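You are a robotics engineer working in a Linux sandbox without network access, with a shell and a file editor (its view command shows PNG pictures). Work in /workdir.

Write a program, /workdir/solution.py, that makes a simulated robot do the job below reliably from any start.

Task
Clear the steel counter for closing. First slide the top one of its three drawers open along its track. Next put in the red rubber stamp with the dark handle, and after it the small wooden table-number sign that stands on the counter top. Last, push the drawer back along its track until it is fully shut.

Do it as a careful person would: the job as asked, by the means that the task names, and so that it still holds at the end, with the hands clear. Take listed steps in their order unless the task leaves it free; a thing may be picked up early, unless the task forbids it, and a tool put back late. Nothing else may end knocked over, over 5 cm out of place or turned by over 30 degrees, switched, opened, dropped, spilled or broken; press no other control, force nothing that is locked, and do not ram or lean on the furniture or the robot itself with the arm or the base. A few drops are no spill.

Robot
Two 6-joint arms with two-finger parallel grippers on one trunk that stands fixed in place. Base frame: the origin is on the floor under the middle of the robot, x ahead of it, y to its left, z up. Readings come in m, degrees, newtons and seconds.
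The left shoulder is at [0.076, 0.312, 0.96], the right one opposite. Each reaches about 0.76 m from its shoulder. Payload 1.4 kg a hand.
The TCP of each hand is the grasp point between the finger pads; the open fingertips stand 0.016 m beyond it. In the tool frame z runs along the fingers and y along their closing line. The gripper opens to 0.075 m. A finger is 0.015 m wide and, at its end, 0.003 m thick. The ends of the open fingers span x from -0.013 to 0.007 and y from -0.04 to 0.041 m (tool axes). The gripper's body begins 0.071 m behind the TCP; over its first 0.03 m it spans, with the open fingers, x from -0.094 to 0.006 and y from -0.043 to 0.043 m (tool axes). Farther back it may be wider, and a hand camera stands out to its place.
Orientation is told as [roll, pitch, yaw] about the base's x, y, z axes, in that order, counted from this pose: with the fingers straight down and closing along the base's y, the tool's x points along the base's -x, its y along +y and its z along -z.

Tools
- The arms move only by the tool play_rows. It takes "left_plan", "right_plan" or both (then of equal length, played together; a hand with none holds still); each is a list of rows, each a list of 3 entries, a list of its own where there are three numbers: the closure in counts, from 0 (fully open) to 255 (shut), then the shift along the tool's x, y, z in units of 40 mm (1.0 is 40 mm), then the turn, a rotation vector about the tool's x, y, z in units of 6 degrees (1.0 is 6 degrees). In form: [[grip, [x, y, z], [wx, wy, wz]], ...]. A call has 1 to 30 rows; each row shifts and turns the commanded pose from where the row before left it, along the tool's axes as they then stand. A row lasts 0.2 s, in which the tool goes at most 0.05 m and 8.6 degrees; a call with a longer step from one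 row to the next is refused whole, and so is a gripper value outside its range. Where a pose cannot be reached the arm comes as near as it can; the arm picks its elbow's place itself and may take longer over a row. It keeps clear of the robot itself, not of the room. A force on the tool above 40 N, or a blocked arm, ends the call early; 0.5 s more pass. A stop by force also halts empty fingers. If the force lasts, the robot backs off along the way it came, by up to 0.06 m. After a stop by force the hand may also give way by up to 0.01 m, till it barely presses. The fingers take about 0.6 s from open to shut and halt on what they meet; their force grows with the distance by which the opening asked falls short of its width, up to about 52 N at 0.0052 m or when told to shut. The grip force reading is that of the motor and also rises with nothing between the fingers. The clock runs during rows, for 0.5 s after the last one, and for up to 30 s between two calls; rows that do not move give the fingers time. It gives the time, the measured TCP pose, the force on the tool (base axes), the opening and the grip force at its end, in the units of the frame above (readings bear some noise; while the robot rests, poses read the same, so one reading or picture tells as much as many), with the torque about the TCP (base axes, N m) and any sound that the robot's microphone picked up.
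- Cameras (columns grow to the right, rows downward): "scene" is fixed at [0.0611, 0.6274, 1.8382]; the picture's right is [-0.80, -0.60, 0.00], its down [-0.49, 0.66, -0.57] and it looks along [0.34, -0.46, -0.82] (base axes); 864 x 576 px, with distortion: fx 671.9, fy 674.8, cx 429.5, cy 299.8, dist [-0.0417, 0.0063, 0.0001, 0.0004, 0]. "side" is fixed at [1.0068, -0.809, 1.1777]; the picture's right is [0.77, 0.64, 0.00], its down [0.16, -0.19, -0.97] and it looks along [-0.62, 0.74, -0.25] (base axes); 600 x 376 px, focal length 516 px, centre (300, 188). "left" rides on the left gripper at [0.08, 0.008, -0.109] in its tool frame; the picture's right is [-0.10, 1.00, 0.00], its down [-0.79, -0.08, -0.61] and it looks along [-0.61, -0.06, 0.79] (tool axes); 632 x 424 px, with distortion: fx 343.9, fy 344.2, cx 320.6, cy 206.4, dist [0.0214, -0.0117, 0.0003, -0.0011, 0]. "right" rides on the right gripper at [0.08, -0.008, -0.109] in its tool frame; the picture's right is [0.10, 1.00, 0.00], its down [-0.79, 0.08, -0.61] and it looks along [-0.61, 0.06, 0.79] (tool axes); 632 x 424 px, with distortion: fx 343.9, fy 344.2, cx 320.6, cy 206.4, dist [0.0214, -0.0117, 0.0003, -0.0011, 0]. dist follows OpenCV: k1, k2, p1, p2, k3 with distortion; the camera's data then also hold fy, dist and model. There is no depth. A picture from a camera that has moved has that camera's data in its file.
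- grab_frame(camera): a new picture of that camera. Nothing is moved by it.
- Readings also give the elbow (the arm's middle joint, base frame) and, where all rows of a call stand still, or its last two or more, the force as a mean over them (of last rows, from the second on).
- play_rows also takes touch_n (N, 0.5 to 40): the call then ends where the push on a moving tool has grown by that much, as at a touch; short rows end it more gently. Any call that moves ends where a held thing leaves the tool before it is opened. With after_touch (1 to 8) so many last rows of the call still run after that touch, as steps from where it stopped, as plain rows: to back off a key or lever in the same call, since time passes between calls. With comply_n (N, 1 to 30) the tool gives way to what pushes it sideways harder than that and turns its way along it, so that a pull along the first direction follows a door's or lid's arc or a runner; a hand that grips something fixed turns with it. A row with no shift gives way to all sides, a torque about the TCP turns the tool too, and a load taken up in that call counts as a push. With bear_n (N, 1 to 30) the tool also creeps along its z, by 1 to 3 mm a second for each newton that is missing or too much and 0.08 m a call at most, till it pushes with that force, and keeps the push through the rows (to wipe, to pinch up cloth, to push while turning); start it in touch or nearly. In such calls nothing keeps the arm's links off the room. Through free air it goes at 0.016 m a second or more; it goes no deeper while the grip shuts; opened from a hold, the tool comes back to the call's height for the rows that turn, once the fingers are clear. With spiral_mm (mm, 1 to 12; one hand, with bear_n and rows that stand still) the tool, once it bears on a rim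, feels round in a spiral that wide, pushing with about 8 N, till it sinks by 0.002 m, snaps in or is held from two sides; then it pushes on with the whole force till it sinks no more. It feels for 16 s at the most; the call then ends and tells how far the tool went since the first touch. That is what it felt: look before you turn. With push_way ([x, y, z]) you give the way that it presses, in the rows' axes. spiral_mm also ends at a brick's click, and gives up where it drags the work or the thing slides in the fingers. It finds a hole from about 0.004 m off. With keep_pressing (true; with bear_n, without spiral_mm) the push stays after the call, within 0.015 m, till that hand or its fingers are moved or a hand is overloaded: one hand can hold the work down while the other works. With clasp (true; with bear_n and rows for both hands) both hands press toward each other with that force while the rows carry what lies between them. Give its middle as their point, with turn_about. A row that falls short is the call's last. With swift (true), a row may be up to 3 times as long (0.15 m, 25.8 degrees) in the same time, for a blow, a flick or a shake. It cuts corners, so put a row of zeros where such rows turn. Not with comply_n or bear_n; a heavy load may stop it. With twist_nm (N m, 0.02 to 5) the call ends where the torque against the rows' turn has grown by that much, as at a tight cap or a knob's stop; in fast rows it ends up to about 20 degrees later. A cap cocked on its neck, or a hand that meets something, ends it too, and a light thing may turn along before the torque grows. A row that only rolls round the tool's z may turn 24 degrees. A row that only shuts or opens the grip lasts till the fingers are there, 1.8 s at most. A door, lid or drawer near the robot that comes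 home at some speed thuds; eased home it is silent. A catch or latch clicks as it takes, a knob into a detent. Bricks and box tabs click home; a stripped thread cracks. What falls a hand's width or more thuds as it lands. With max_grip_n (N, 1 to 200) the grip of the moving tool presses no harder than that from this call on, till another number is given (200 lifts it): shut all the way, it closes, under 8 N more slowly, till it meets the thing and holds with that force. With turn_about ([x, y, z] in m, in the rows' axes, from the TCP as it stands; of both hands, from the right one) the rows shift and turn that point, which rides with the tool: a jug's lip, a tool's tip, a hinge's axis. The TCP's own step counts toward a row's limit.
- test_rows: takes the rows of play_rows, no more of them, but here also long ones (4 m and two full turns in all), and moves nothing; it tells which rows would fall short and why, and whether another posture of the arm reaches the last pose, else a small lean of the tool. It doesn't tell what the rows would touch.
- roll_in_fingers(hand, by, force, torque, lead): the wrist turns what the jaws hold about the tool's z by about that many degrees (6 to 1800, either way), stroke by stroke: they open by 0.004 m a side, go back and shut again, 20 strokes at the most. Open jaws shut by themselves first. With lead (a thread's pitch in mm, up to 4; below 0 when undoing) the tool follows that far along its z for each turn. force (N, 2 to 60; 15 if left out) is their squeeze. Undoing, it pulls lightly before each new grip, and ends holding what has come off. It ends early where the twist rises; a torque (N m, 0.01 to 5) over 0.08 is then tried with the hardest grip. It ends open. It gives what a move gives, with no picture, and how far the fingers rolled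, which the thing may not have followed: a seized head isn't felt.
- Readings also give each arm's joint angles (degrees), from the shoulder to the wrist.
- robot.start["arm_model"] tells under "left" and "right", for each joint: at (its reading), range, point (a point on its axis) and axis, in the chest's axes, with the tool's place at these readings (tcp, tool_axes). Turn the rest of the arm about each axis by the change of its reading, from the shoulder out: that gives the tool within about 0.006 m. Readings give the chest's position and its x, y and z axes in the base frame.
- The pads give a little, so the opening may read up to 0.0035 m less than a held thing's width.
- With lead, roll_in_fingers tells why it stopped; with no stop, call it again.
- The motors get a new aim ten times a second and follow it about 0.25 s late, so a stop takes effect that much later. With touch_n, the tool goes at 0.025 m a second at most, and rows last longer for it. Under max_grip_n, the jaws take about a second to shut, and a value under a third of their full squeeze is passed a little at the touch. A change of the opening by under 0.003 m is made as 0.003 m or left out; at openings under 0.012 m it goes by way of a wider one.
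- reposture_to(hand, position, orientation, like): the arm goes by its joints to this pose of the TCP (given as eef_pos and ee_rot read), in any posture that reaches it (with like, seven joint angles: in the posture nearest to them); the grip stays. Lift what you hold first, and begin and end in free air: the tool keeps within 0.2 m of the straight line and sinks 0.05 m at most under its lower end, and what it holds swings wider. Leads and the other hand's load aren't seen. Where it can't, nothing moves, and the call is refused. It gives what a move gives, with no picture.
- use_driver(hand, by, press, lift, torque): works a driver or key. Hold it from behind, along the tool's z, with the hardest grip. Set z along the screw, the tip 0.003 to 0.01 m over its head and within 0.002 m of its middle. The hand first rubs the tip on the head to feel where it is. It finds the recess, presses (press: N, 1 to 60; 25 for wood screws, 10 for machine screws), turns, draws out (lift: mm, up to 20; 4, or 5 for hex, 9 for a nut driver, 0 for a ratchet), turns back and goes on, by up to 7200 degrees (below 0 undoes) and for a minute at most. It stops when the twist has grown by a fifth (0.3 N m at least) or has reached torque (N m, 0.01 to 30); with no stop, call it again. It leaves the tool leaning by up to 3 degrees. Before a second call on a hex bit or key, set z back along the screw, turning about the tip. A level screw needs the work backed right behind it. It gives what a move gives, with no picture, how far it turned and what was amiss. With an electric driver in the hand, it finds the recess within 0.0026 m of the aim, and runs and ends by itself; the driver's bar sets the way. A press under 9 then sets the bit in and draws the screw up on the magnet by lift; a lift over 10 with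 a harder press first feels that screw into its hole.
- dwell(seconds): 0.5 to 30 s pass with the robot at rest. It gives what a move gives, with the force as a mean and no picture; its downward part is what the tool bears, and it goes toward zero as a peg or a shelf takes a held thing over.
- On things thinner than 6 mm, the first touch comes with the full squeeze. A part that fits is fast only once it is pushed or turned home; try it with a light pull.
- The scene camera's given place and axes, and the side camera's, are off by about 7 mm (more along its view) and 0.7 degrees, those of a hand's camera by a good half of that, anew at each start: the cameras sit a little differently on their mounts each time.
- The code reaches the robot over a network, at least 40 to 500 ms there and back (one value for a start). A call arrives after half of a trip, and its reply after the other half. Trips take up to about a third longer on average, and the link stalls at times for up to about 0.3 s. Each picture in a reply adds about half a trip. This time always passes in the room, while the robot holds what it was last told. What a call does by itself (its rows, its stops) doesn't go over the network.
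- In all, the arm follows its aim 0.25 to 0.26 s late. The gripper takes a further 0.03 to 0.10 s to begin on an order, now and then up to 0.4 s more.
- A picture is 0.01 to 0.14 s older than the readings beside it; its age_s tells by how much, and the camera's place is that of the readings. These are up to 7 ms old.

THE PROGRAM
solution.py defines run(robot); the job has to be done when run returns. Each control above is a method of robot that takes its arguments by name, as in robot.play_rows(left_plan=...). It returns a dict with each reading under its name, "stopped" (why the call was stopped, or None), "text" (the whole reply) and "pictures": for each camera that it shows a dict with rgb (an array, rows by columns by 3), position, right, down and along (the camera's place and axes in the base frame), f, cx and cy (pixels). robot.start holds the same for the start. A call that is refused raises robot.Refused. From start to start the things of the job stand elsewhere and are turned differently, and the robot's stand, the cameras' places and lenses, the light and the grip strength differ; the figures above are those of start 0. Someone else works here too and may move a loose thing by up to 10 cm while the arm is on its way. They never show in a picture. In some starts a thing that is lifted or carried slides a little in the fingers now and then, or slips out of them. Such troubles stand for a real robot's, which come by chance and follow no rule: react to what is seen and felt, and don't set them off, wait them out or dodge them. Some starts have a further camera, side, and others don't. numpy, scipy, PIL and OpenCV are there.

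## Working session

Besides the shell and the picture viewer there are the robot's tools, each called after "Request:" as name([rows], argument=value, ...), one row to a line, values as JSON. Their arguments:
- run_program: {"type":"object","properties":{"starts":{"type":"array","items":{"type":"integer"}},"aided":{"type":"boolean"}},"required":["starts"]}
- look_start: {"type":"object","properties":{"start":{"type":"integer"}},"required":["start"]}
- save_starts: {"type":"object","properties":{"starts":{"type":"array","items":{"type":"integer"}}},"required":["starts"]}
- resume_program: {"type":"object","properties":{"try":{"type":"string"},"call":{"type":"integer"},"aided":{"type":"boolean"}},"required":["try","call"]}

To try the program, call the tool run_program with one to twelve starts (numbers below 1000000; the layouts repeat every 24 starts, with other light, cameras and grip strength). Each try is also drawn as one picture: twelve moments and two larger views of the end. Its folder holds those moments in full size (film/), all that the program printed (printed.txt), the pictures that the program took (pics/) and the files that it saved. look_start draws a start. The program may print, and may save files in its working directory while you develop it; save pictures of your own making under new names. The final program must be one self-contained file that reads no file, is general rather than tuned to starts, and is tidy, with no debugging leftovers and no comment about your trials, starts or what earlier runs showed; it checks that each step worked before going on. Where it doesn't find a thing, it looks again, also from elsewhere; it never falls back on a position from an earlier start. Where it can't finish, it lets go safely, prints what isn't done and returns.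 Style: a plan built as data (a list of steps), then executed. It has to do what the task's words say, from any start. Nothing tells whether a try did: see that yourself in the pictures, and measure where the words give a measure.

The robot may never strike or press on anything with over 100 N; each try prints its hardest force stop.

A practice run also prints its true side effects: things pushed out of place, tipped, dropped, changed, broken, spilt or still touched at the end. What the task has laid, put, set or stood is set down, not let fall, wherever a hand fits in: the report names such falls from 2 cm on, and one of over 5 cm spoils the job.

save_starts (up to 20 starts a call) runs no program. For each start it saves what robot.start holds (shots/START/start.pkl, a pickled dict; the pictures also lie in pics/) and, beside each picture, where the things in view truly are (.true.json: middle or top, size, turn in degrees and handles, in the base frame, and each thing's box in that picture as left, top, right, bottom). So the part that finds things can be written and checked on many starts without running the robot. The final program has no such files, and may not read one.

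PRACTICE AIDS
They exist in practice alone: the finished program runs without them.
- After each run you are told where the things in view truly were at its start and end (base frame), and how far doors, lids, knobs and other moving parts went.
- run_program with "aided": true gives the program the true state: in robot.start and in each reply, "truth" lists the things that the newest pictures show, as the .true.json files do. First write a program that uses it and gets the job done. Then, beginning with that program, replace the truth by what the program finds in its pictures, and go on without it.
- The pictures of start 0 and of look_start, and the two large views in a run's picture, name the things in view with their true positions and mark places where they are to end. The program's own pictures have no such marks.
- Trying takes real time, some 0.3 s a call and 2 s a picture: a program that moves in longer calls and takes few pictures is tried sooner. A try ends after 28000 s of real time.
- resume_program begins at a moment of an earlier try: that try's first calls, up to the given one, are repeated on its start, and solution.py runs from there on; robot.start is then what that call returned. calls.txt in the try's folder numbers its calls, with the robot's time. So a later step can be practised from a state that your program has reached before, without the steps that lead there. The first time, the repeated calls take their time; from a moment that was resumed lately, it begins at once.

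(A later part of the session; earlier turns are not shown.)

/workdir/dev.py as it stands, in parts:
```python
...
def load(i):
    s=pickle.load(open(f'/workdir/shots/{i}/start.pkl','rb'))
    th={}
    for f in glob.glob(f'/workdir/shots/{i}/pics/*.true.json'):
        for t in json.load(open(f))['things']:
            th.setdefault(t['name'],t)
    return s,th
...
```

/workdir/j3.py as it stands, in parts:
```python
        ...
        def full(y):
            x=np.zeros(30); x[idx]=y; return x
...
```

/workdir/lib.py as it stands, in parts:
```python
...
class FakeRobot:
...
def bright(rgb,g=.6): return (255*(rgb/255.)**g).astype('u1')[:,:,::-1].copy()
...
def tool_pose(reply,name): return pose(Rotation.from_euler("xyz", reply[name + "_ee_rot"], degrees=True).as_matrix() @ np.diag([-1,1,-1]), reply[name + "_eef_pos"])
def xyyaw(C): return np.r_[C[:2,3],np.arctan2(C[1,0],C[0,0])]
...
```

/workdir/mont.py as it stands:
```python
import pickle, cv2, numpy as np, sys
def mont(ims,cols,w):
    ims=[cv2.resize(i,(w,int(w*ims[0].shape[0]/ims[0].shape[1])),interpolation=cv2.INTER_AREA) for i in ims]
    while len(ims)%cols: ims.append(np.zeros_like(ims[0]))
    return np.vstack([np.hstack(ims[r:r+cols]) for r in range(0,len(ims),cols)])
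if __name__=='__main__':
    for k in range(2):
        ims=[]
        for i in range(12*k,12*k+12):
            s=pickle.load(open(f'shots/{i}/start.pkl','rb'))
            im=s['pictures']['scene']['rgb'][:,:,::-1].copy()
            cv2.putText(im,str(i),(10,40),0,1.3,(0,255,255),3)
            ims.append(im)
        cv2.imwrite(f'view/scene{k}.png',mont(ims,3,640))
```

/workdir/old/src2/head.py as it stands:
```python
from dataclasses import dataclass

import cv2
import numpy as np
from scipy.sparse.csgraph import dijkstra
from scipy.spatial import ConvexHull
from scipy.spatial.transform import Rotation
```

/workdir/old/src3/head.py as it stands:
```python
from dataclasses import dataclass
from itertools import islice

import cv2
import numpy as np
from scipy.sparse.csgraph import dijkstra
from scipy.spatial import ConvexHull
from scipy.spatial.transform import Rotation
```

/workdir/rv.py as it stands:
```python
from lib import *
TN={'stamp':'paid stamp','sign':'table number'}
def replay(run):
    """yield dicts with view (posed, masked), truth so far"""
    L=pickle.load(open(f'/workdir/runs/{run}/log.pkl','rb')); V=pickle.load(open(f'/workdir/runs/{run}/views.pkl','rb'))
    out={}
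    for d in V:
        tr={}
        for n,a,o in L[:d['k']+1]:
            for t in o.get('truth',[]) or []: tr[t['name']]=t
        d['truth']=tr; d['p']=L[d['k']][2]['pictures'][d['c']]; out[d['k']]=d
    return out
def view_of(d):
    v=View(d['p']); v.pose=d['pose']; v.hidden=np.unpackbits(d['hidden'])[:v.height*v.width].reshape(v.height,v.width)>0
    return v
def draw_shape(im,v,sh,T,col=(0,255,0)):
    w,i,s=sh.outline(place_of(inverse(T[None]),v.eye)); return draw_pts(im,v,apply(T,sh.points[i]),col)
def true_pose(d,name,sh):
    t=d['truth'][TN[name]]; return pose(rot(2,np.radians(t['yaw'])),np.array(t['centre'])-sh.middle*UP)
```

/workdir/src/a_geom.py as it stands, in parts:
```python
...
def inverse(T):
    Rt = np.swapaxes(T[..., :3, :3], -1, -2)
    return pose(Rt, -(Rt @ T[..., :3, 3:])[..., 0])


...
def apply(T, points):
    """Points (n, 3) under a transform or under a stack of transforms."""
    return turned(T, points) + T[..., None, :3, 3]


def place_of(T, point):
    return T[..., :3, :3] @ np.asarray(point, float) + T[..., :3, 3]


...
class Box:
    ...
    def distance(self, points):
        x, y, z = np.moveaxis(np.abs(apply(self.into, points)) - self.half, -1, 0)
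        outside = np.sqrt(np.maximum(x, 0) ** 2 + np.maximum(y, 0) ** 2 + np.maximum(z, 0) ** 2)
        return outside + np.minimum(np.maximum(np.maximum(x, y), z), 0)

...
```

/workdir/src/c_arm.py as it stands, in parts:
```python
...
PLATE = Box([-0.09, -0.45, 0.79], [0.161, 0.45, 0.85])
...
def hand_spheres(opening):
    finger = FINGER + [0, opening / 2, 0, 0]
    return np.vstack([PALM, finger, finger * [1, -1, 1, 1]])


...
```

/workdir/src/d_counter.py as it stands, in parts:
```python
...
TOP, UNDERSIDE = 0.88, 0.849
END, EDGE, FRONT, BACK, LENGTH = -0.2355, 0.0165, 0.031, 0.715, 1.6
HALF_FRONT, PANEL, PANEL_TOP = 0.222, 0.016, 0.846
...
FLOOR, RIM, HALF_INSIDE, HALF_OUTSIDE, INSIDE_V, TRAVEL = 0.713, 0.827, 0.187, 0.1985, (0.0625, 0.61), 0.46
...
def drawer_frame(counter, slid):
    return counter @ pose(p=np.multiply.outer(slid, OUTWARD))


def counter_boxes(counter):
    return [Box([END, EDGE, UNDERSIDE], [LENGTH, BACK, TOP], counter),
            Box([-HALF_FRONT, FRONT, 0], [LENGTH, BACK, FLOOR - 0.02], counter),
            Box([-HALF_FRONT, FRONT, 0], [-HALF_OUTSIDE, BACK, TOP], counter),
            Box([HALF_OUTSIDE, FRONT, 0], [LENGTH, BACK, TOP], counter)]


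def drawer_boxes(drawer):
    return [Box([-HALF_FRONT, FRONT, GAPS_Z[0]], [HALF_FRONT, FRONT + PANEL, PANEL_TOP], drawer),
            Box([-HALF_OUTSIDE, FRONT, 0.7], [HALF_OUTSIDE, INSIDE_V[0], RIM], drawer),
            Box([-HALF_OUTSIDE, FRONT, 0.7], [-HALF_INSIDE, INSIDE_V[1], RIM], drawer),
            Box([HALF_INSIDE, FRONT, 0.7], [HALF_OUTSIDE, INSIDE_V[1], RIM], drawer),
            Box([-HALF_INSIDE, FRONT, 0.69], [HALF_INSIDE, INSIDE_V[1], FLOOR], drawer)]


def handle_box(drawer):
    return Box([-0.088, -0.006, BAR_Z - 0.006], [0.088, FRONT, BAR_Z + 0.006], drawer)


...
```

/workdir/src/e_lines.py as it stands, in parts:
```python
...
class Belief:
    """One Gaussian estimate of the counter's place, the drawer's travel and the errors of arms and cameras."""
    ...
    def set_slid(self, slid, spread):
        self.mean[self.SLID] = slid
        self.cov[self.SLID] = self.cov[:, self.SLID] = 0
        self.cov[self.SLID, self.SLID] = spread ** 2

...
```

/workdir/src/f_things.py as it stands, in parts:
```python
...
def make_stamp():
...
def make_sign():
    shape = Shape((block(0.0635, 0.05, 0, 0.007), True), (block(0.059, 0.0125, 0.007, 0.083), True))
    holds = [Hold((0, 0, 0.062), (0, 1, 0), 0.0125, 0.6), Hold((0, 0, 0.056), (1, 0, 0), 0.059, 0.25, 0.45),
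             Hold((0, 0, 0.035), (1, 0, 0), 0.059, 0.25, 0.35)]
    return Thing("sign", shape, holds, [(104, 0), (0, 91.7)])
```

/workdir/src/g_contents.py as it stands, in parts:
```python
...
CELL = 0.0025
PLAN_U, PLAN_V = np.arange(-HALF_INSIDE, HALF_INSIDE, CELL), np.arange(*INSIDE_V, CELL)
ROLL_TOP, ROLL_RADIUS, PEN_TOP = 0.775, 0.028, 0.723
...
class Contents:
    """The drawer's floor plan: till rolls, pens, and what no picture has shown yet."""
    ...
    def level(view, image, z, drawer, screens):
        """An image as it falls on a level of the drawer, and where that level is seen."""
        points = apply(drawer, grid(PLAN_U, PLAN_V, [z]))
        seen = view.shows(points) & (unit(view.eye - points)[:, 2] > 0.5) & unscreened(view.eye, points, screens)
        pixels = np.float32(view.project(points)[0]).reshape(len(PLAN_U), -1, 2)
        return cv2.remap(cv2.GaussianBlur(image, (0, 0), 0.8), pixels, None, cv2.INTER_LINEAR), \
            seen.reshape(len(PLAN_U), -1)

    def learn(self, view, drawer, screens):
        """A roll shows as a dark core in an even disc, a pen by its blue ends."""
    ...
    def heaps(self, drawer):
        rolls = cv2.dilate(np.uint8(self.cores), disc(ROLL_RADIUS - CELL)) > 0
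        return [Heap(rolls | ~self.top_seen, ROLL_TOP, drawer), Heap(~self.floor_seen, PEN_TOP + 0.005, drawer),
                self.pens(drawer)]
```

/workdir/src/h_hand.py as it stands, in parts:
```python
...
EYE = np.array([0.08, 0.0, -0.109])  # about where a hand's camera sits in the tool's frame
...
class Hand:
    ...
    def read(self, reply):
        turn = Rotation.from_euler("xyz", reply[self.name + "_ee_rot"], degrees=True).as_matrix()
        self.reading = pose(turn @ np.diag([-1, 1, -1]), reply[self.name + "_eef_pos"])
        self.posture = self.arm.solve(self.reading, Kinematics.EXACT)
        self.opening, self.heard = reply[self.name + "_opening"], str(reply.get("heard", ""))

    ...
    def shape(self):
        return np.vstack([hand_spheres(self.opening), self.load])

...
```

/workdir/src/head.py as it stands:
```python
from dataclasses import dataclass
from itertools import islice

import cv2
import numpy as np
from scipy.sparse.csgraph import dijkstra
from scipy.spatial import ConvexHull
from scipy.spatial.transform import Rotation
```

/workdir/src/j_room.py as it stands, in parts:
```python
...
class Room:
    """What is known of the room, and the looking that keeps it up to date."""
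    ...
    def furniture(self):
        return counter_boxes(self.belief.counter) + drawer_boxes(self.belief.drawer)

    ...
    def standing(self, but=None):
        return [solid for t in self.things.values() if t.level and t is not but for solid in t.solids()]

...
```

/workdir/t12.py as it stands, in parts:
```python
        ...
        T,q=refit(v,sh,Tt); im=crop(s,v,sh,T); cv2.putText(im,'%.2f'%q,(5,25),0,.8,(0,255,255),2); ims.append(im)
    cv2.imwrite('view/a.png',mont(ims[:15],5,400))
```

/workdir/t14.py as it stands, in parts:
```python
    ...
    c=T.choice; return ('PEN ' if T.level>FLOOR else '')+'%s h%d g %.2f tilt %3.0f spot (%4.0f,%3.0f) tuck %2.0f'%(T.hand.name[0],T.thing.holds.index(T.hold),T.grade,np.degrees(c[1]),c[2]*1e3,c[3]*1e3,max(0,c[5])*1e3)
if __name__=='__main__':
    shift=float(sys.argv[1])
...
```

View /workdir/runs/007_start16/film.png

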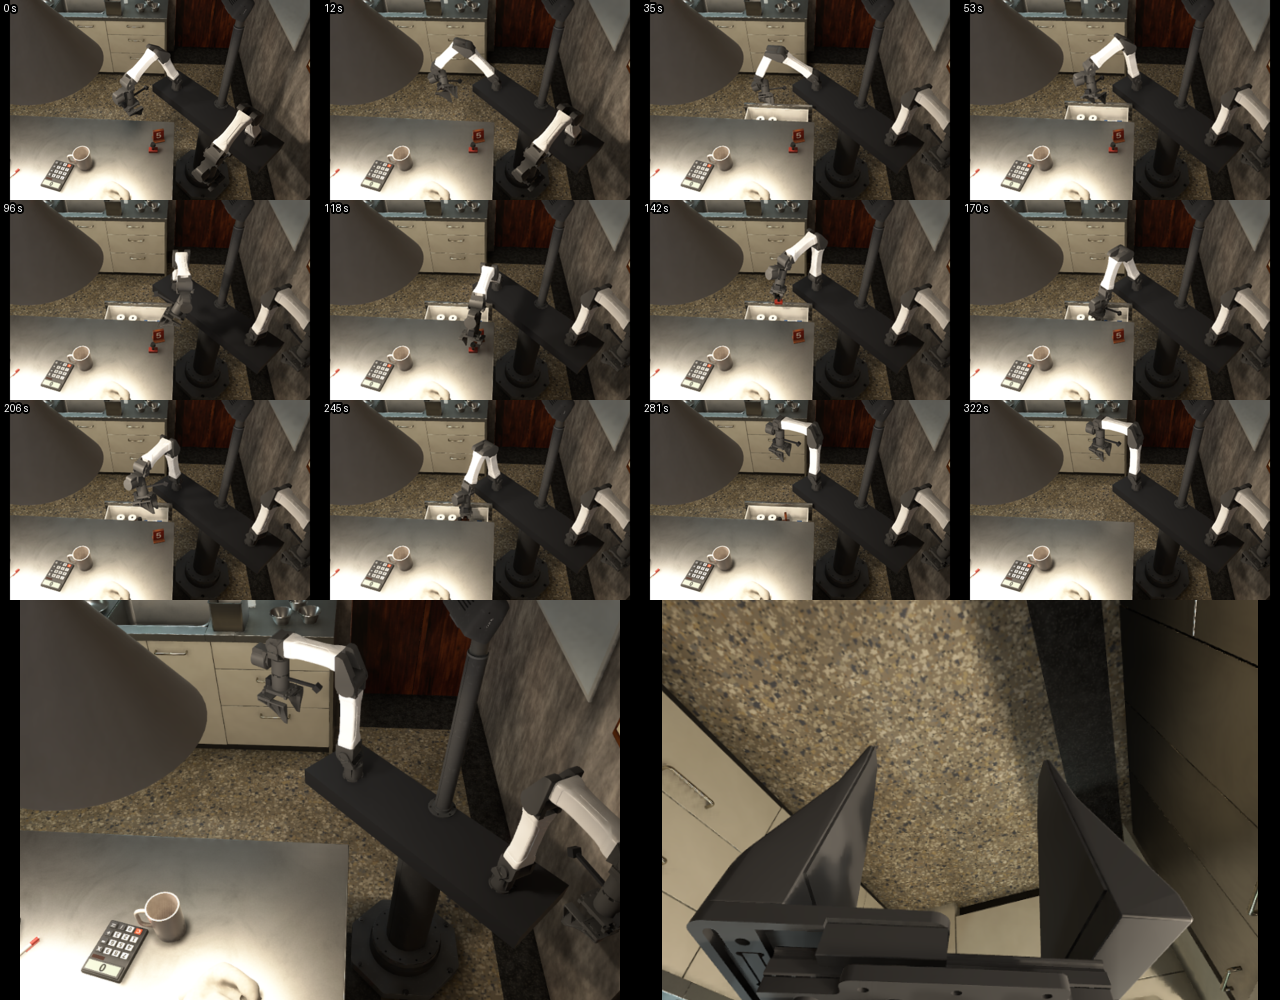

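```bash
cd /workdir && sed -n '14,200p' runs/007_start16/printed.txt | grep -v "look scene" | cut -c1-130 | head -60; cat > tr.py <<'EOF'
from lib import *
L=pickle.load(open(f'/workdir/runs/{sys.argv[1]}/log.pkl','rb')); h=sys.argv[2]
for k in range(int(sys.argv[3]),int(sys.argv[4])):
    n,a,o=L[k]
    if 'time' in o:
        rows=a.get(h+'_plan',[]); mv=np.sum([r[1] for r in rows],0)*40@tool_pose(o,h)[:3,:3].T if rows else 0
        t={x['name']:x for x in o.get('truth',[])}
        print(k,n[:4],len(rows),np.round(mv,1),o[h+'_eef_pos'],o[h+'_ee_rot'],o[h+'_ft_force'],o[h+'_opening'],o.get('stopped') or '',[(t[m]['centre'],t[m].get('tilt')) for m in sys.argv[5:] if m in t])
EOF
python tr.py 007_start16 right 79 101 'table number'
```

```text
[20 37s] slide to 0.2060: slid 0.2050 lag [-3.2 -9.3 -7.6] force [-2.2  5.6  1.8] 0.2018
[22 40s] grip right 0.0422 -> 0.0422
[24 42s] look right q 0.34 slid 0.1992 bar err [1.7 1.  0. ] slid err -2.6
[26 47s] grip right 0.075 -> 0.0749
[27 47s] look right q 0.32 slid 0.2007 bar err [-0.1  0.6  0. ] slid err -1.1
[29 53s] look right q 0.37 slid 0.2007 bar err [-0.2  0.8  0. ] slid err -1.1
[31 59s]    sees sign m 0.62 [ 0.4415 -0.0507  0.9224] upright err [-4. -3.  1.] yaw 2 tilt 0
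[31 59s]    sees stamp m 0.60 [ 0.5148 -0.0102  0.9152] upright err [-3. -2. -1.] yaw -2 tilt 0
[31 59s] plan sign right level 0.723 h1 g -0.01 tilt -18 spot ( -66, 95) tuck  0
[31 59s] plan stamp right level 0.713 h0 g 0.05 tilt -27 spot ( -16,119) tuck  0
[34 97s] look right q 0.34 slid 0.2009 bar err [0.2 1.4 0. ] slid err -0.9
[34 97s]    sees sign m 0.64 [ 0.4423 -0.0501  0.9215] upright err [-3. -2.  0.] yaw 1 tilt 0
[34 97s]    sees stamp m 0.54 [ 0.5154 -0.0098  0.916 ] upright err [-3. -2. -0.] yaw 2 tilt 0
[34 97s] adjust stamp right level 0.713 h0 g 0.03 tilt -28 spot ( -17,118) tuck  0
[36 105s] grip right 0.066 -> 0.0661
[37 105s] look right q 0.27 slid 0.2009 bar err [0.2 1.5 0. ] slid err -0.9
[37 105s]    sees stamp m 0.43 [ 0.5208 -0.0066  0.9151] upright err [ 3.  1. -1.] yaw 3 tilt 0
[37 105s] adjust stamp right level 0.713 h0 g 0.03 tilt -30 spot ( -17,118) tuck  0
[41 113s] reach miss [0.2 0.2 0.8]
[42 113s] look right q 0.22 slid 0.2009 bar err [0.2 1.5 0. ] slid err -0.9
[42 113s]    sees stamp m 0.39 [ 0.5201 -0.0075  0.9166] upright err [2. 0. 1.] yaw 1 tilt 0
[42 113s] adjust stamp right level 0.713 h0 g 0.05 tilt -30 spot ( -17,118) tuck  0
[44 119s] reach miss [-1.  -0.4  0.7]
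[45 121s] grip right 0 -> 0.0281
[45 121s]    held stamp open 0.0281 point [-2.6 -0.  -1.9] lean 0.0 err [1. 0. 1.] yaw 1 tilt 1
[47 123s] look right q 0.30 slid 0.2009 bar err [0.2 1.5 0. ] slid err -0.9
[47 123s]    held stamp open 0.0281 point [-1.5 -0.2 -2.8] lean 0.6 err [ 1. -0.  1.] yaw 1 tilt 1
[47 123s] adjust stamp right level 0.713 h0 g 0.04 tilt -29 spot ( -15,119) tuck  0
[49 132s] look right q 0.29 slid 0.2011 bar err [0.1 1.6 0. ] slid err -0.7
[49 132s]    held stamp open 0.0281 point [ 5.7  0.  -6. ] lean 9.9 err [-1.  1. -4.] yaw -1 tilt 2
[49 132s] adjust stamp right level 0.713 h0 g -0.01 tilt -30 spot ( -10,116) tuck  0
[53 151s] look right q 0.00 slid 0.2011 bar err [0.1 1.6 0. ] slid err -0.7
[53 151s]    held stamp open 0.0281 point [ 1.8 -0.1 -7.3] lean 7.6 err [-0. -3.  1.] yaw 0 tilt 12
[53 151s] adjust stamp right level 0.713 h0 g -0.20 tilt  62 spot ( -20,148) tuck 11
[59 172s] let go: lowest 0.7137 lag [ -2.   -0.2 -10. ] force [-5.3, 0.7, 10.8] err [-2.  2. -0.] yaw -0 tilt 3
[60 174s] grip right 0.05 -> 0.0502
[62 176s] look right q 0.20 slid 0.2010 bar err [0.4 2.2 0. ] slid err -0.8
[62 176s]    sees stamp m 0.48 [ 0.3771 -0.312   0.7519] upright err [-2. -5.  3.] yaw 4 tilt 0
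[64 184s] grip right 0.075 -> 0.0749
[65 184s]    sees sign m 0.65 [ 0.4415 -0.0507  0.9201] upright err [-4. -3. -1.] yaw 2 tilt 0
[65 184s] plan sign right level 0.723 h0 g 0.03 tilt -19 spot ( -62, 97) tuck  0
[67 206s] look right q 0.28 slid 0.2010 bar err [0.7 2.5 0. ] slid err -0.8
[67 206s]    sees sign m 0.65 [ 0.4437 -0.048   0.9207] upright err [-1.  0. -0.] yaw 1 tilt 0
[67 206s]    sees stamp m 0.51 [ 0.3776 -0.309   0.7496] upright err [-1. -2.  1.] yaw 1 tilt 0
[67 206s] adjust sign right level 0.723 h0 g 0.05 tilt -21 spot ( -61,101) tuck  0
[69 213s] grip right 0.0485 -> 0.0498
[70 213s] look right q 0.31 slid 0.2011 bar err [0.9 2.5 0. ] slid err -0.7
[70 213s]    sees sign m 0.56 [ 0.4445 -0.0485  0.9203] upright err [-0. -0. -1.] yaw 0 tilt 0
[70 213s] adjust sign right level 0.723 h0 g 0.04 tilt -21 spot ( -61,102) tuck  0
[72 218s] reach miss [-0.5 -0.1  0.3]
[73 218s] look right q 0.24 slid 0.2011 bar err [1.  2.4 0. ] slid err -0.7
[73 218s]    sees sign m 0.56 [ 0.4469 -0.0489  0.9191] upright err [ 2. -1. -2.] yaw -1 tilt 0
[73 218s] adjust sign right level 0.723 h0 g 0.04 tilt -21 spot ( -61,102) tuck  0
[75 223s] reach miss [-0.1 -0.1  0.6]
[76 225s] grip right 0 -> 0.0137
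[76 225s]    held sign open 0.0137 point [-4.5  0.  -4.2] lean 0.0 err [ 4. -0. -3.] yaw 1 tilt 0
[78 227s] look right q 0.24 slid 0.2011 bar err [1.  2.4 0. ] slid err -0.7
[78 227s]    held sign open 0.0137 point [-0.7 -0.9 -8.3] lean 0.4 err [-0. -1. -1.] yaw 1 tilt 1
[78 227s] adjust sign right level 0.723 h0 g 0.06 tilt -21 spot ( -62,106) tuck  0
[80 233s] look right q 0.36 slid 0.2011 bar err [1.2 2.  0. ] slid err -0.7
79 play 18 [  20.  -267.8    5.4] [0.3405, -0.2796, 0.9702] [-0.6, -19.1, 50.5] [7.0, 0.3, 2.8] 0.0137  [([0.337, -0.281, 0.96], 1)]
81 play 2 [-0.3 -4.  -1.2] [0.3394, -0.2837, 0.9682] [-2.5, -19.1, 51.1] [2.7, -0.2, 1.5] 0.0137  [([0.336, -0.285, 0.958], 1)]
82 play 13 [   1.8    1.5 -174.5] [0.3426, -0.2844, 0.7975] [-3.3, -19.7, 51.4] [0.4, -0.1, 1.8] 0.0137  [([0.34, -0.286, 0.787], 2)]
84 play 2 [-2.1  1.2 -7.4] [0.3389, -0.2846, 0.7887] [-2.5, -18.5, 51.0] [-1.4, -1.3, 1.6] 0.0137  [([0.336, -0.288, 0.779], 2)]
85 play 2 [1.7 1.4 1.4] [0.3392, -0.2842, 0.7884] [-2.5, -18.6, 51.0] [-1.7, -0.1, 1.1] 0.0137  [([0.336, -0.287, 0.778], 2)]
86 play 2 [1.4 1.  1.7] [0.34, -0.2825, 0.7886] [-2.7, -18.8, 51.2] [-0.2, -1.2, -1.3] 0.0137  [([0.337, -0.286, 0.778], 2)]
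87 play 6 [  0.8   0.  -20.6] [0.3513, -0.2823, 0.7842] [-4.4, -20.5, 51.7] [-4.1, 0.7, 13.3] 0.0137  [([0.349, -0.285, 0.775], 4)]
88 play 3 [ 0.2  0.  -5. ] [0.3529, -0.2814, 0.7838] [-4.6, -20.7, 51.7] [-6.4, 0.0, 18.3] 0.0137  [([0.351, -0.285, 0.775], 5)]
89 play 20 [  2.7  -0.4 185.9] [0.3391, -0.2815, 0.9449] [-1.9, -18.7, 50.9] [1.1, 0.3, -2.1] 0.0137  [([0.336, -0.285, 0.934], 2)]
90 play 3 [-1.5 -1.2 13.5] [0.3377, -0.2825, 0.9593] [-1.6, -18.2, 50.8] [-0.5, 0.0, -3.8] 0.0137  [([0.334, -0.285, 0.949], 3)]
92 play 3 [2.2 1.  8.6] [0.3392, -0.2822, 0.9674] [-1.9, -18.9, 51.4] [1.7, 0.8, -1.1] 0.0137  [([0.336, -0.284, 0.957], 2)]
93 play 13 [   1.2   -0.2 -174.8] [0.344, -0.2817, 0.8002] [-2.7, -19.5, 52.0] [0.1, 0.4, 2.2] 0.0137  [([0.341, -0.284, 0.79], 3)]
95 play 3 [ -3.7   0.2 -10.3] [0.3401, -0.2814, 0.7884] [-1.7, -19.2, 52.2] [-2.4, 0.6, 0.9] 0.0137  [([0.337, -0.283, 0.779], 2)]
96 play 2 [ 0.3 -0.   1.4] [0.3382, -0.2806, 0.7883] [-1.4, -18.9, 51.7] [1.2, -1.1, -0.2] 0.0137  [([0.336, -0.284, 0.778], 2)]
97 play 2 [ 2.2 -0.8  1.5] [0.3391, -0.2816, 0.7888] [-1.4, -18.9, 51.6] [-3.2, 1.2, 1.2] 0.0137  [([0.336, -0.284, 0.779], 2)]
98 play 6 [  0.5   0.1 -21.1] [0.3461, -0.2796, 0.7743] [-2.2, -20.1, 52.0] [0.4, 0.0, 4.8] 0.0137  [([0.344, -0.282, 0.765], 1)]
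99 play 3 [ 0.1  0.1 -5. ] [0.3488, -0.2788, 0.7733] [-2.2, -20.7, 51.9] [-2.1, 0.4, 9.7] 0.0137  [([0.346, -0.28, 0.764], 1)]
100 play 1 [ 0. -0.  0.] [0.3456, -0.2792, 0.768] [-1.6, -20.0, 51.6] [0.6, 0.8, 2.2] 0.0327  [([0.347, -0.28, 0.764], 0)]
```

```bash
cd /workdir && cat > mv.py <<'EOF'
from rv import *
run=sys.argv[1]; D=replay(run); ims=[]; sh={'stamp':make_stamp().shape,'sign':make_sign().shape}
for k in eval(sys.argv[2]):
    d=D[k]; v=view_of(d); im=bright(d['p']['rgb'],.7)
    for n,T in d['things'].items(): draw_shape(im,v,sh[n],T)
    im=cv2.resize(im,(632,424)); cv2.putText(im,f'{k} {d["c"]} q{d["q"]:.2f}',(5,20),0,.7,(0,255,255),2); ims.append(im)
cv2.imwrite('view/a.png',mont(ims,2 if len(ims)<=4 else 3,632 if len(ims)<=4 else 520))
EOF
python - <<'EOF'
import pickle
print([(d['k'],d['c']) for d in pickle.load(open('/workdir/runs/007_start16/views.pkl','rb'))])
EOF
```

```text
[(3, 'scene'), (4, 'side'), (5, 'left'), (6, 'right'), (8, 'right'), (10, 'right'), (14, 'right'), (24, 'right'), (27, 'right'), (29, 'right'), (31, 'scene'), (34, 'right'), (37, 'right'), (42, 'right'), (47, 'right'), (49, 'right'), (53, 'right'), (62, 'right'), (65, 'scene'), (67, 'right'), (70, 'right'), (73, 'right'), (78, 'right'), (80, 'right'), (83, 'right'), (91, 'right'), (94, 'right'), (102, 'right'), (105, 'scene'), (108, 'right'), (121, 'right'), (124, 'right')]
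```

```bash
cd /workdir && export OMP_NUM_THREADS=1; python mv.py 007_start16 '[27,29,49,53,62,80,83,102,105]'
```

```text
(no output)
```

View /workdir/view/a.png

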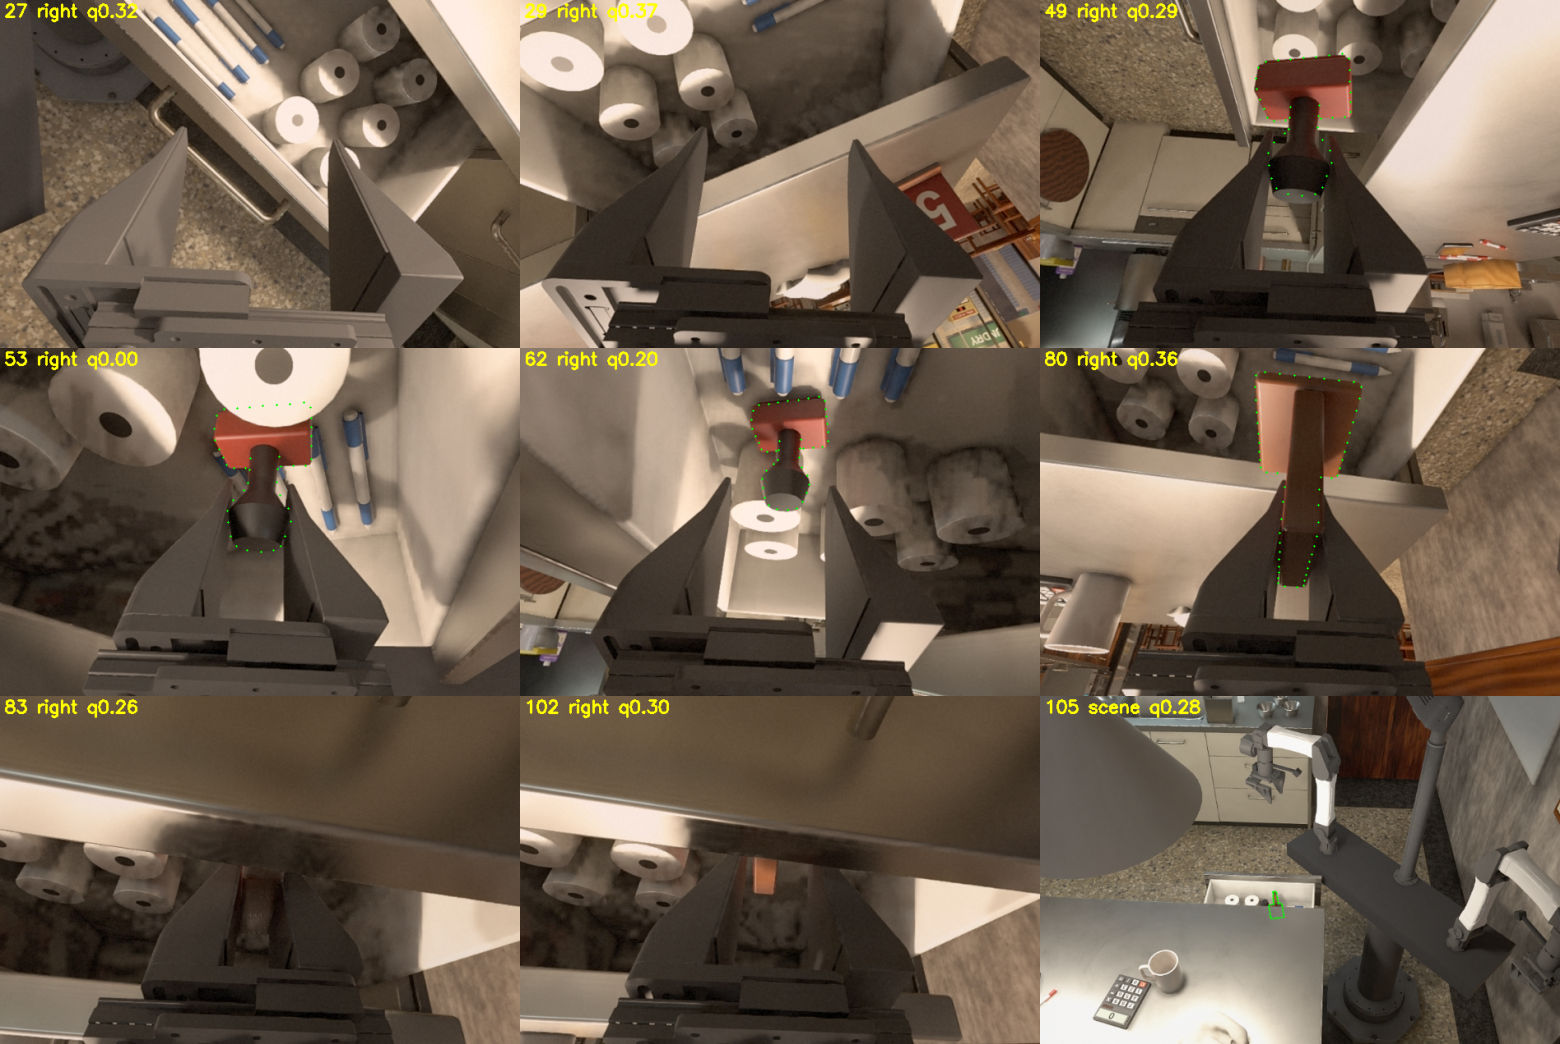

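```bash
cd /workdir && cat > t17.py <<'EOF'
from rv import *
run='007_start16'; D=replay(run); L=pickle.load(open(f'/workdir/runs/{run}/log.pkl','rb'))
d=D[83]; last=[o for n,a,o in L[:83] if 'time' in o][-1]
corr=d['tool']@inverse(tool_pose(last,'right'))
dr=drawer_frame(d['counter'],d['slid']); sol=drawer_boxes(dr)+counter_boxes(d['counter'])+[PLATE,handle_box(dr)]
print('cam in tool',place_of(inverse(d['tool']),d['pose'][:3,3]))
for k in (82,86,87,88,97,98,99,100):
    T=corr@tool_pose(L[k][2],'right'); s=hand_spheres(L[k][2]['right_opening']); c=apply(T,s[:,:3])
    g=np.array([b.distance(c)-s[:,3] for b in sol]); o=np.dstack(np.unravel_index(np.argsort(g,axis=None)[:3],g.shape))[0]
    print(k,[(int(a),s[b].tolist(),round(g[a,b]*1e3,1)) for a,b in o],'cam in drawer',place_of(inverse(dr)@T,EYE))
    P=inverse(T)@dr
    a,b=place_of(P,[-.2,FRONT,PANEL_TOP]),place_of(P,[.2,FRONT,PANEL_TOP]); print('    panel outer edge in tool at y=-.03,0,.03',[(a+(b-a)*(y-a[1])/(b-a)[1]).round(4).tolist() for y in(-.03,0,.03)])
    a,b=place_of(P,[-.2,FRONT+PANEL,PANEL_TOP]),place_of(P,[.2,FRONT+PANEL,PANEL_TOP]); print('    panel inner edge',[(a+(b-a)*(y-a[1])/(b-a)[1]).round(4).tolist() for y in(-.03,0,.03)], L[k][2]['right_wrist_torque'])
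EOF
python t17.py; python - <<'EOF'
import cv2
a=cv2.imread('/workdir/runs/007_start16/film/'+sorted(__import__('os').listdir('/workdir/runs/007_start16/film'))[0]); print(sorted(__import__('os').listdir('/workdir/runs/007_start16/film')),a.shape)
EOF
```

```text
cam in tool [ 0.0803 -0.0059 -0.1106]
82 [(1, [-0.002, 0.013850000000000001, -0.033, 0.01], np.float64(24.2)), (1, [-0.002, -0.013850000000000001, -0.033, 0.01], np.float64(26.5)), (1, [-0.004, 0.017849999999999998, -0.058, 0.014], np.float64(26.5))] cam in drawer [-0.0538 -0.0064  0.8765]
    panel outer edge in tool at y=-.03,0,.03 [[0.0583, -0.03, -0.0671], [0.0558, 0.0, -0.0672], [0.0533, 0.03, -0.0673]]
    panel inner edge [[0.0433, -0.03, -0.0615], [0.0408, 0.0, -0.0615], [0.0383, 0.03, -0.0616]] [0.04, 0.07, -0.04]
86 [(1, [-0.004, 0.017849999999999998, -0.058, 0.014], np.float64(21.0)), (1, [-0.004, -0.017849999999999998, -0.058, 0.014], np.float64(23.7)), (1, [-0.002, 0.013850000000000001, -0.033, 0.01], np.float64(23.7))] cam in drawer [-0.0565 -0.0054  0.8695]
    panel outer edge in tool at y=-.03,0,.03 [[0.056, -0.03, -0.0747], [0.0536, 0.0, -0.0745], [0.0512, 0.03, -0.0744]]
    panel inner edge [[0.041, -0.03, -0.0692], [0.0385, 0.0, -0.0691], [0.0361, 0.03, -0.0689]] [-0.04, -0.03, 0.04]
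87 [(1, [-0.004, 0.017849999999999998, -0.058, 0.014], np.float64(23.2)), (0, [0.088, 0.0, -0.12, 0.024], np.float64(24.0)), (1, [-0.004, -0.017849999999999998, -0.058, 0.014], np.float64(26.4))] cam in drawer [-0.0507  0.0003  0.8615]
    panel outer edge in tool at y=-.03,0,.03 [[0.0597, -0.03, -0.0827], [0.0571, 0.0, -0.0832], [0.0545, 0.03, -0.0838]]
    panel inner edge [[0.0448, -0.03, -0.0768], [0.0422, 0.0, -0.0774], [0.0395, 0.03, -0.0779]] [-0.14, -0.03, 0.0]
88 [(0, [0.088, 0.0, -0.12, 0.024], np.float64(22.3)), (1, [-0.004, 0.017849999999999998, -0.058, 0.014], np.float64(24.4)), (1, [-0.004, -0.017849999999999998, -0.058, 0.014], np.float64(27.6))] cam in drawer [-0.0506  0.0018  0.8607]
    panel outer edge in tool at y=-.03,0,.03 [[0.0609, -0.03, -0.0838], [0.0583, 0.0, -0.0845], [0.0557, 0.03, -0.0851]]
    panel inner edge [[0.046, -0.03, -0.0779], [0.0434, 0.0, -0.0785], [0.0408, 0.03, -0.0792]] [-0.16, -0.08, 0.0]
97 [(1, [-0.004, 0.017849999999999998, -0.058, 0.014], np.float64(21.2)), (1, [-0.002, 0.013850000000000001, -0.033, 0.01], np.float64(23.5)), (1, [-0.004, -0.017849999999999998, -0.058, 0.014], np.float64(23.8))] cam in drawer [-0.0545 -0.0053  0.8695]
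    panel outer edge in tool at y=-.03,0,.03 [[0.0564, -0.03, -0.0754], [0.0537, 0.0, -0.0745], [0.0511, 0.03, -0.0736]]
    panel inner edge [[0.0413, -0.03, -0.0699], [0.0386, 0.0, -0.069], [0.036, 0.03, -0.0681]] [-0.03, 0.05, -0.02]
98 [(1, [-0.004, 0.017849999999999998, -0.058, 0.014], np.float64(18.8)), (0, [0.088, 0.0, -0.12, 0.024], np.float64(21.0)), (1, [-0.004, -0.017849999999999998, -0.058, 0.014], np.float64(22.2))] cam in drawer [-0.0518 -0.0004  0.8526]
    panel outer edge in tool at y=-.03,0,.03 [[0.0558, -0.03, -0.0921], [0.053, 0.0, -0.0914], [0.0502, 0.03, -0.0908]]
    panel inner edge [[0.0408, -0.03, -0.0863], [0.038, 0.0, -0.0856], [0.0352, 0.03, -0.085]] [0.07, 0.15, -0.03]
99 [(0, [0.088, 0.0, -0.12, 0.024], np.float64(18.8)), (1, [-0.004, 0.017849999999999998, -0.058, 0.014], np.float64(20.4)), (0, [0.06, 0.0, -0.128, 0.012], np.float64(22.7))] cam in drawer [-0.0506  0.0013  0.8505]
    panel outer edge in tool at y=-.03,0,.03 [[0.0567, -0.03, -0.0945], [0.054, 0.0, -0.0938], [0.0512, 0.03, -0.0932]]
    panel inner edge [[0.0418, -0.03, -0.0885], [0.039, 0.0, -0.0879], [0.0363, 0.03, -0.0872]] [0.08, 0.33, -0.01]
100 [(1, [-0.004, 0.02735, -0.058, 0.014], np.float64(17.2)), (1, [-0.01, 0.03, -0.083, 0.02], np.float64(18.9)), (0, [0.088, 0.0, -0.12, 0.024], np.float64(19.3))] cam in drawer [-0.0523 -0.0002  0.8466]
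    panel outer edge in tool at y=-.03,0,.03 [[0.0536, -0.03, -0.0981], [0.051, 0.0, -0.0972], [0.0484, 0.03, -0.0964]]
    panel inner edge [[0.0386, -0.03, -0.0923], [0.036, 0.0, -0.0915], [0.0334, 0.03, -0.0906]] [0.07, 0.07, -0.02]
['00_0s.png', '01_12s.png', '02_35s.png', '03_53s.png', '04_96s.png', '05_118s.png', '06_142s.png', '07_170s.png', '08_206s.png', '09_245s.png', '10_281s.png', '11_322s.png'] (400, 640, 3)
```

```bash
cd /workdir && cat > t18.py <<'EOF'
from rv import *
from t14 import desc
def room_at(run,kmax):
    D=replay(run); L=pickle.load(open(f'/workdir/runs/{run}/log.pkl','rb')); R=Room(FakeRobot(L[0][2]))
    for k,d in D.items():
        if k>kmax: break
        R.belief=Belief(xyyaw(d['counter'])); R.belief.set_slid(d['slid'],.001)
        for n,T in d['things'].items():
            t=R.things[n]; t.pose=T; t.level=t.last_level=min((TOP,FLOOR,PEN_TOP),key=lambda z:abs(z-apply(T,t.shape.vertices)[:,2].min()))
        if d['q']>Belief.GOOD and d['slid']>.05 and (d['c']=='scene' or k>25): R.contents.learn(view_of(d),R.belief.drawer,R.furniture()+R.standing())
    last=[o for n,a,o in L[:kmax+1] if 'time' in o][-1]
    for h in R.hands.values(): h.read(last); h.told=h.reading
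    return R
def plan_image(R):
    c=R.contents; im=np.full(c.cores.shape+(3,),255,'u1'); H=c.heaps(R.belief.drawer)
    im[~c.floor_seen]=(200,200,200); im[~c.top_seen]=(120,120,120); im[H[2].aside<=0]=(255,200,150); im[c.blue]=(255,0,0); im[(H[0].aside<=0)&c.top_seen]=(0,200,200); im[c.cores]=0
    im[:,int((R.belief.slid+EDGE-PLAN_V[0])/CELL)]=(0,0,255)
    return cv2.resize(im.transpose(1,0,2)[::-1],None,fx=2,fy=2,interpolation=0)
if __name__=='__main__':
    ims=[plan_image(room_at(r,k)) for r,k in eval(sys.argv[1])]
    cv2.imwrite('view/a.png',np.hstack([np.pad(i,((0,0),(3,3),(0,0))) for i in ims]))
EOF
export OMP_NUM_THREADS=1; python t18.py "[('007_start16',31),('007_start16',65),('007_start10',32),('007_start1',30),('007_start11',34)]"
```

```text
(no output)
```

View /workdir/view/a.png

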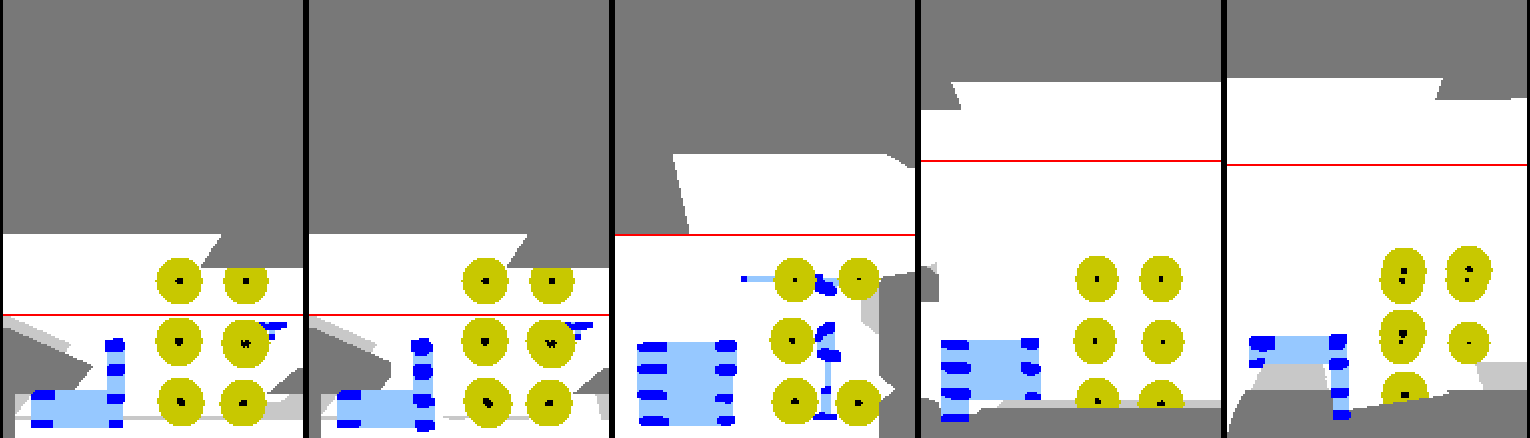

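```bash
cd /workdir && cat > t19.py <<'EOF'
from t18 import *
rows=[]
for run,ks in eval(sys.argv[1]):
    D=replay(run)
    for k in ks:
        d=D[k]; v=view_of(d); dr=drawer_frame(d['counter'],d['slid']); sc=counter_boxes(d['counter'])+drawer_boxes(dr)
        c=Contents(); c.learn(v,dr,sc); im,seen=Contents.level(v,d['p']['rgb'],ROLL_TOP,dr,sc); im=bright(im,.7); im[~seen]//=3; im[c.cores]=(0,0,255)
        i2,seen=Contents.level(v,d['p']['rgb'],PEN_TOP-.003,dr,sc); i2=bright(i2,.7); i2[~seen]//=3; i2[c.blue]=(0,255,0)
        rows.append(np.vstack([cv2.resize(i[:,:130].transpose(1,0,2)[::-1],None,fx=1.7,fy=1.7,interpolation=0) for i in (im,i2)]))
        cv2.putText(rows[-1],f'{run[4:]} {k}',(5,15),0,.5,(0,255,255),1)
while len(rows)%6: rows.append(rows[0]*0)
cv2.imwrite('view/a.png',np.vstack([np.hstack(rows[i:i+6]) for i in range(0,len(rows),6)]))
EOF
export OMP_NUM_THREADS=1; grep look runs/007_start10/printed.txt | sed -n '8,12p' | cut -c1-50; python - <<'EOF'
import pickle
for s in (10,11,14,1): print([(d['k'],d['c']) for d in pickle.load(open(f'/workdir/runs/007_start{s}/views.pkl','rb'))][7:12])
EOF
```

```text
[25 39s] look right q 0.33 slid 0.2991 bar err [-1
[28 46s] look right q 0.32 slid 0.2990 bar err [-2
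[30 50s] look right q 0.33 slid 0.2990 bar err [-2
[32 57s] look scene q 0.26 slid 0.2987 bar err [-2
[34 70s] look left q 0.35 slid 0.2988 bar err [-0.
[(25, 'right'), (28, 'right'), (30, 'right'), (32, 'scene'), (34, 'left')]
[(25, 'right'), (28, 'right'), (31, 'right'), (34, 'scene'), (36, 'left')]
[(24, 'right'), (27, 'right'), (29, 'right'), (31, 'scene'), (33, 'right')]
[(23, 'right'), (26, 'right'), (28, 'right'), (30, 'scene'), (32, 'left')]
```

```bash
cd /workdir && export OMP_NUM_THREADS=1; python t19.py "[('007_start10',(28,30,32)),('007_start11',(28,31,34)),('007_start14',(27,29,31)),('007_start1',(26,28,30))]"
```

```text
(no output)
```

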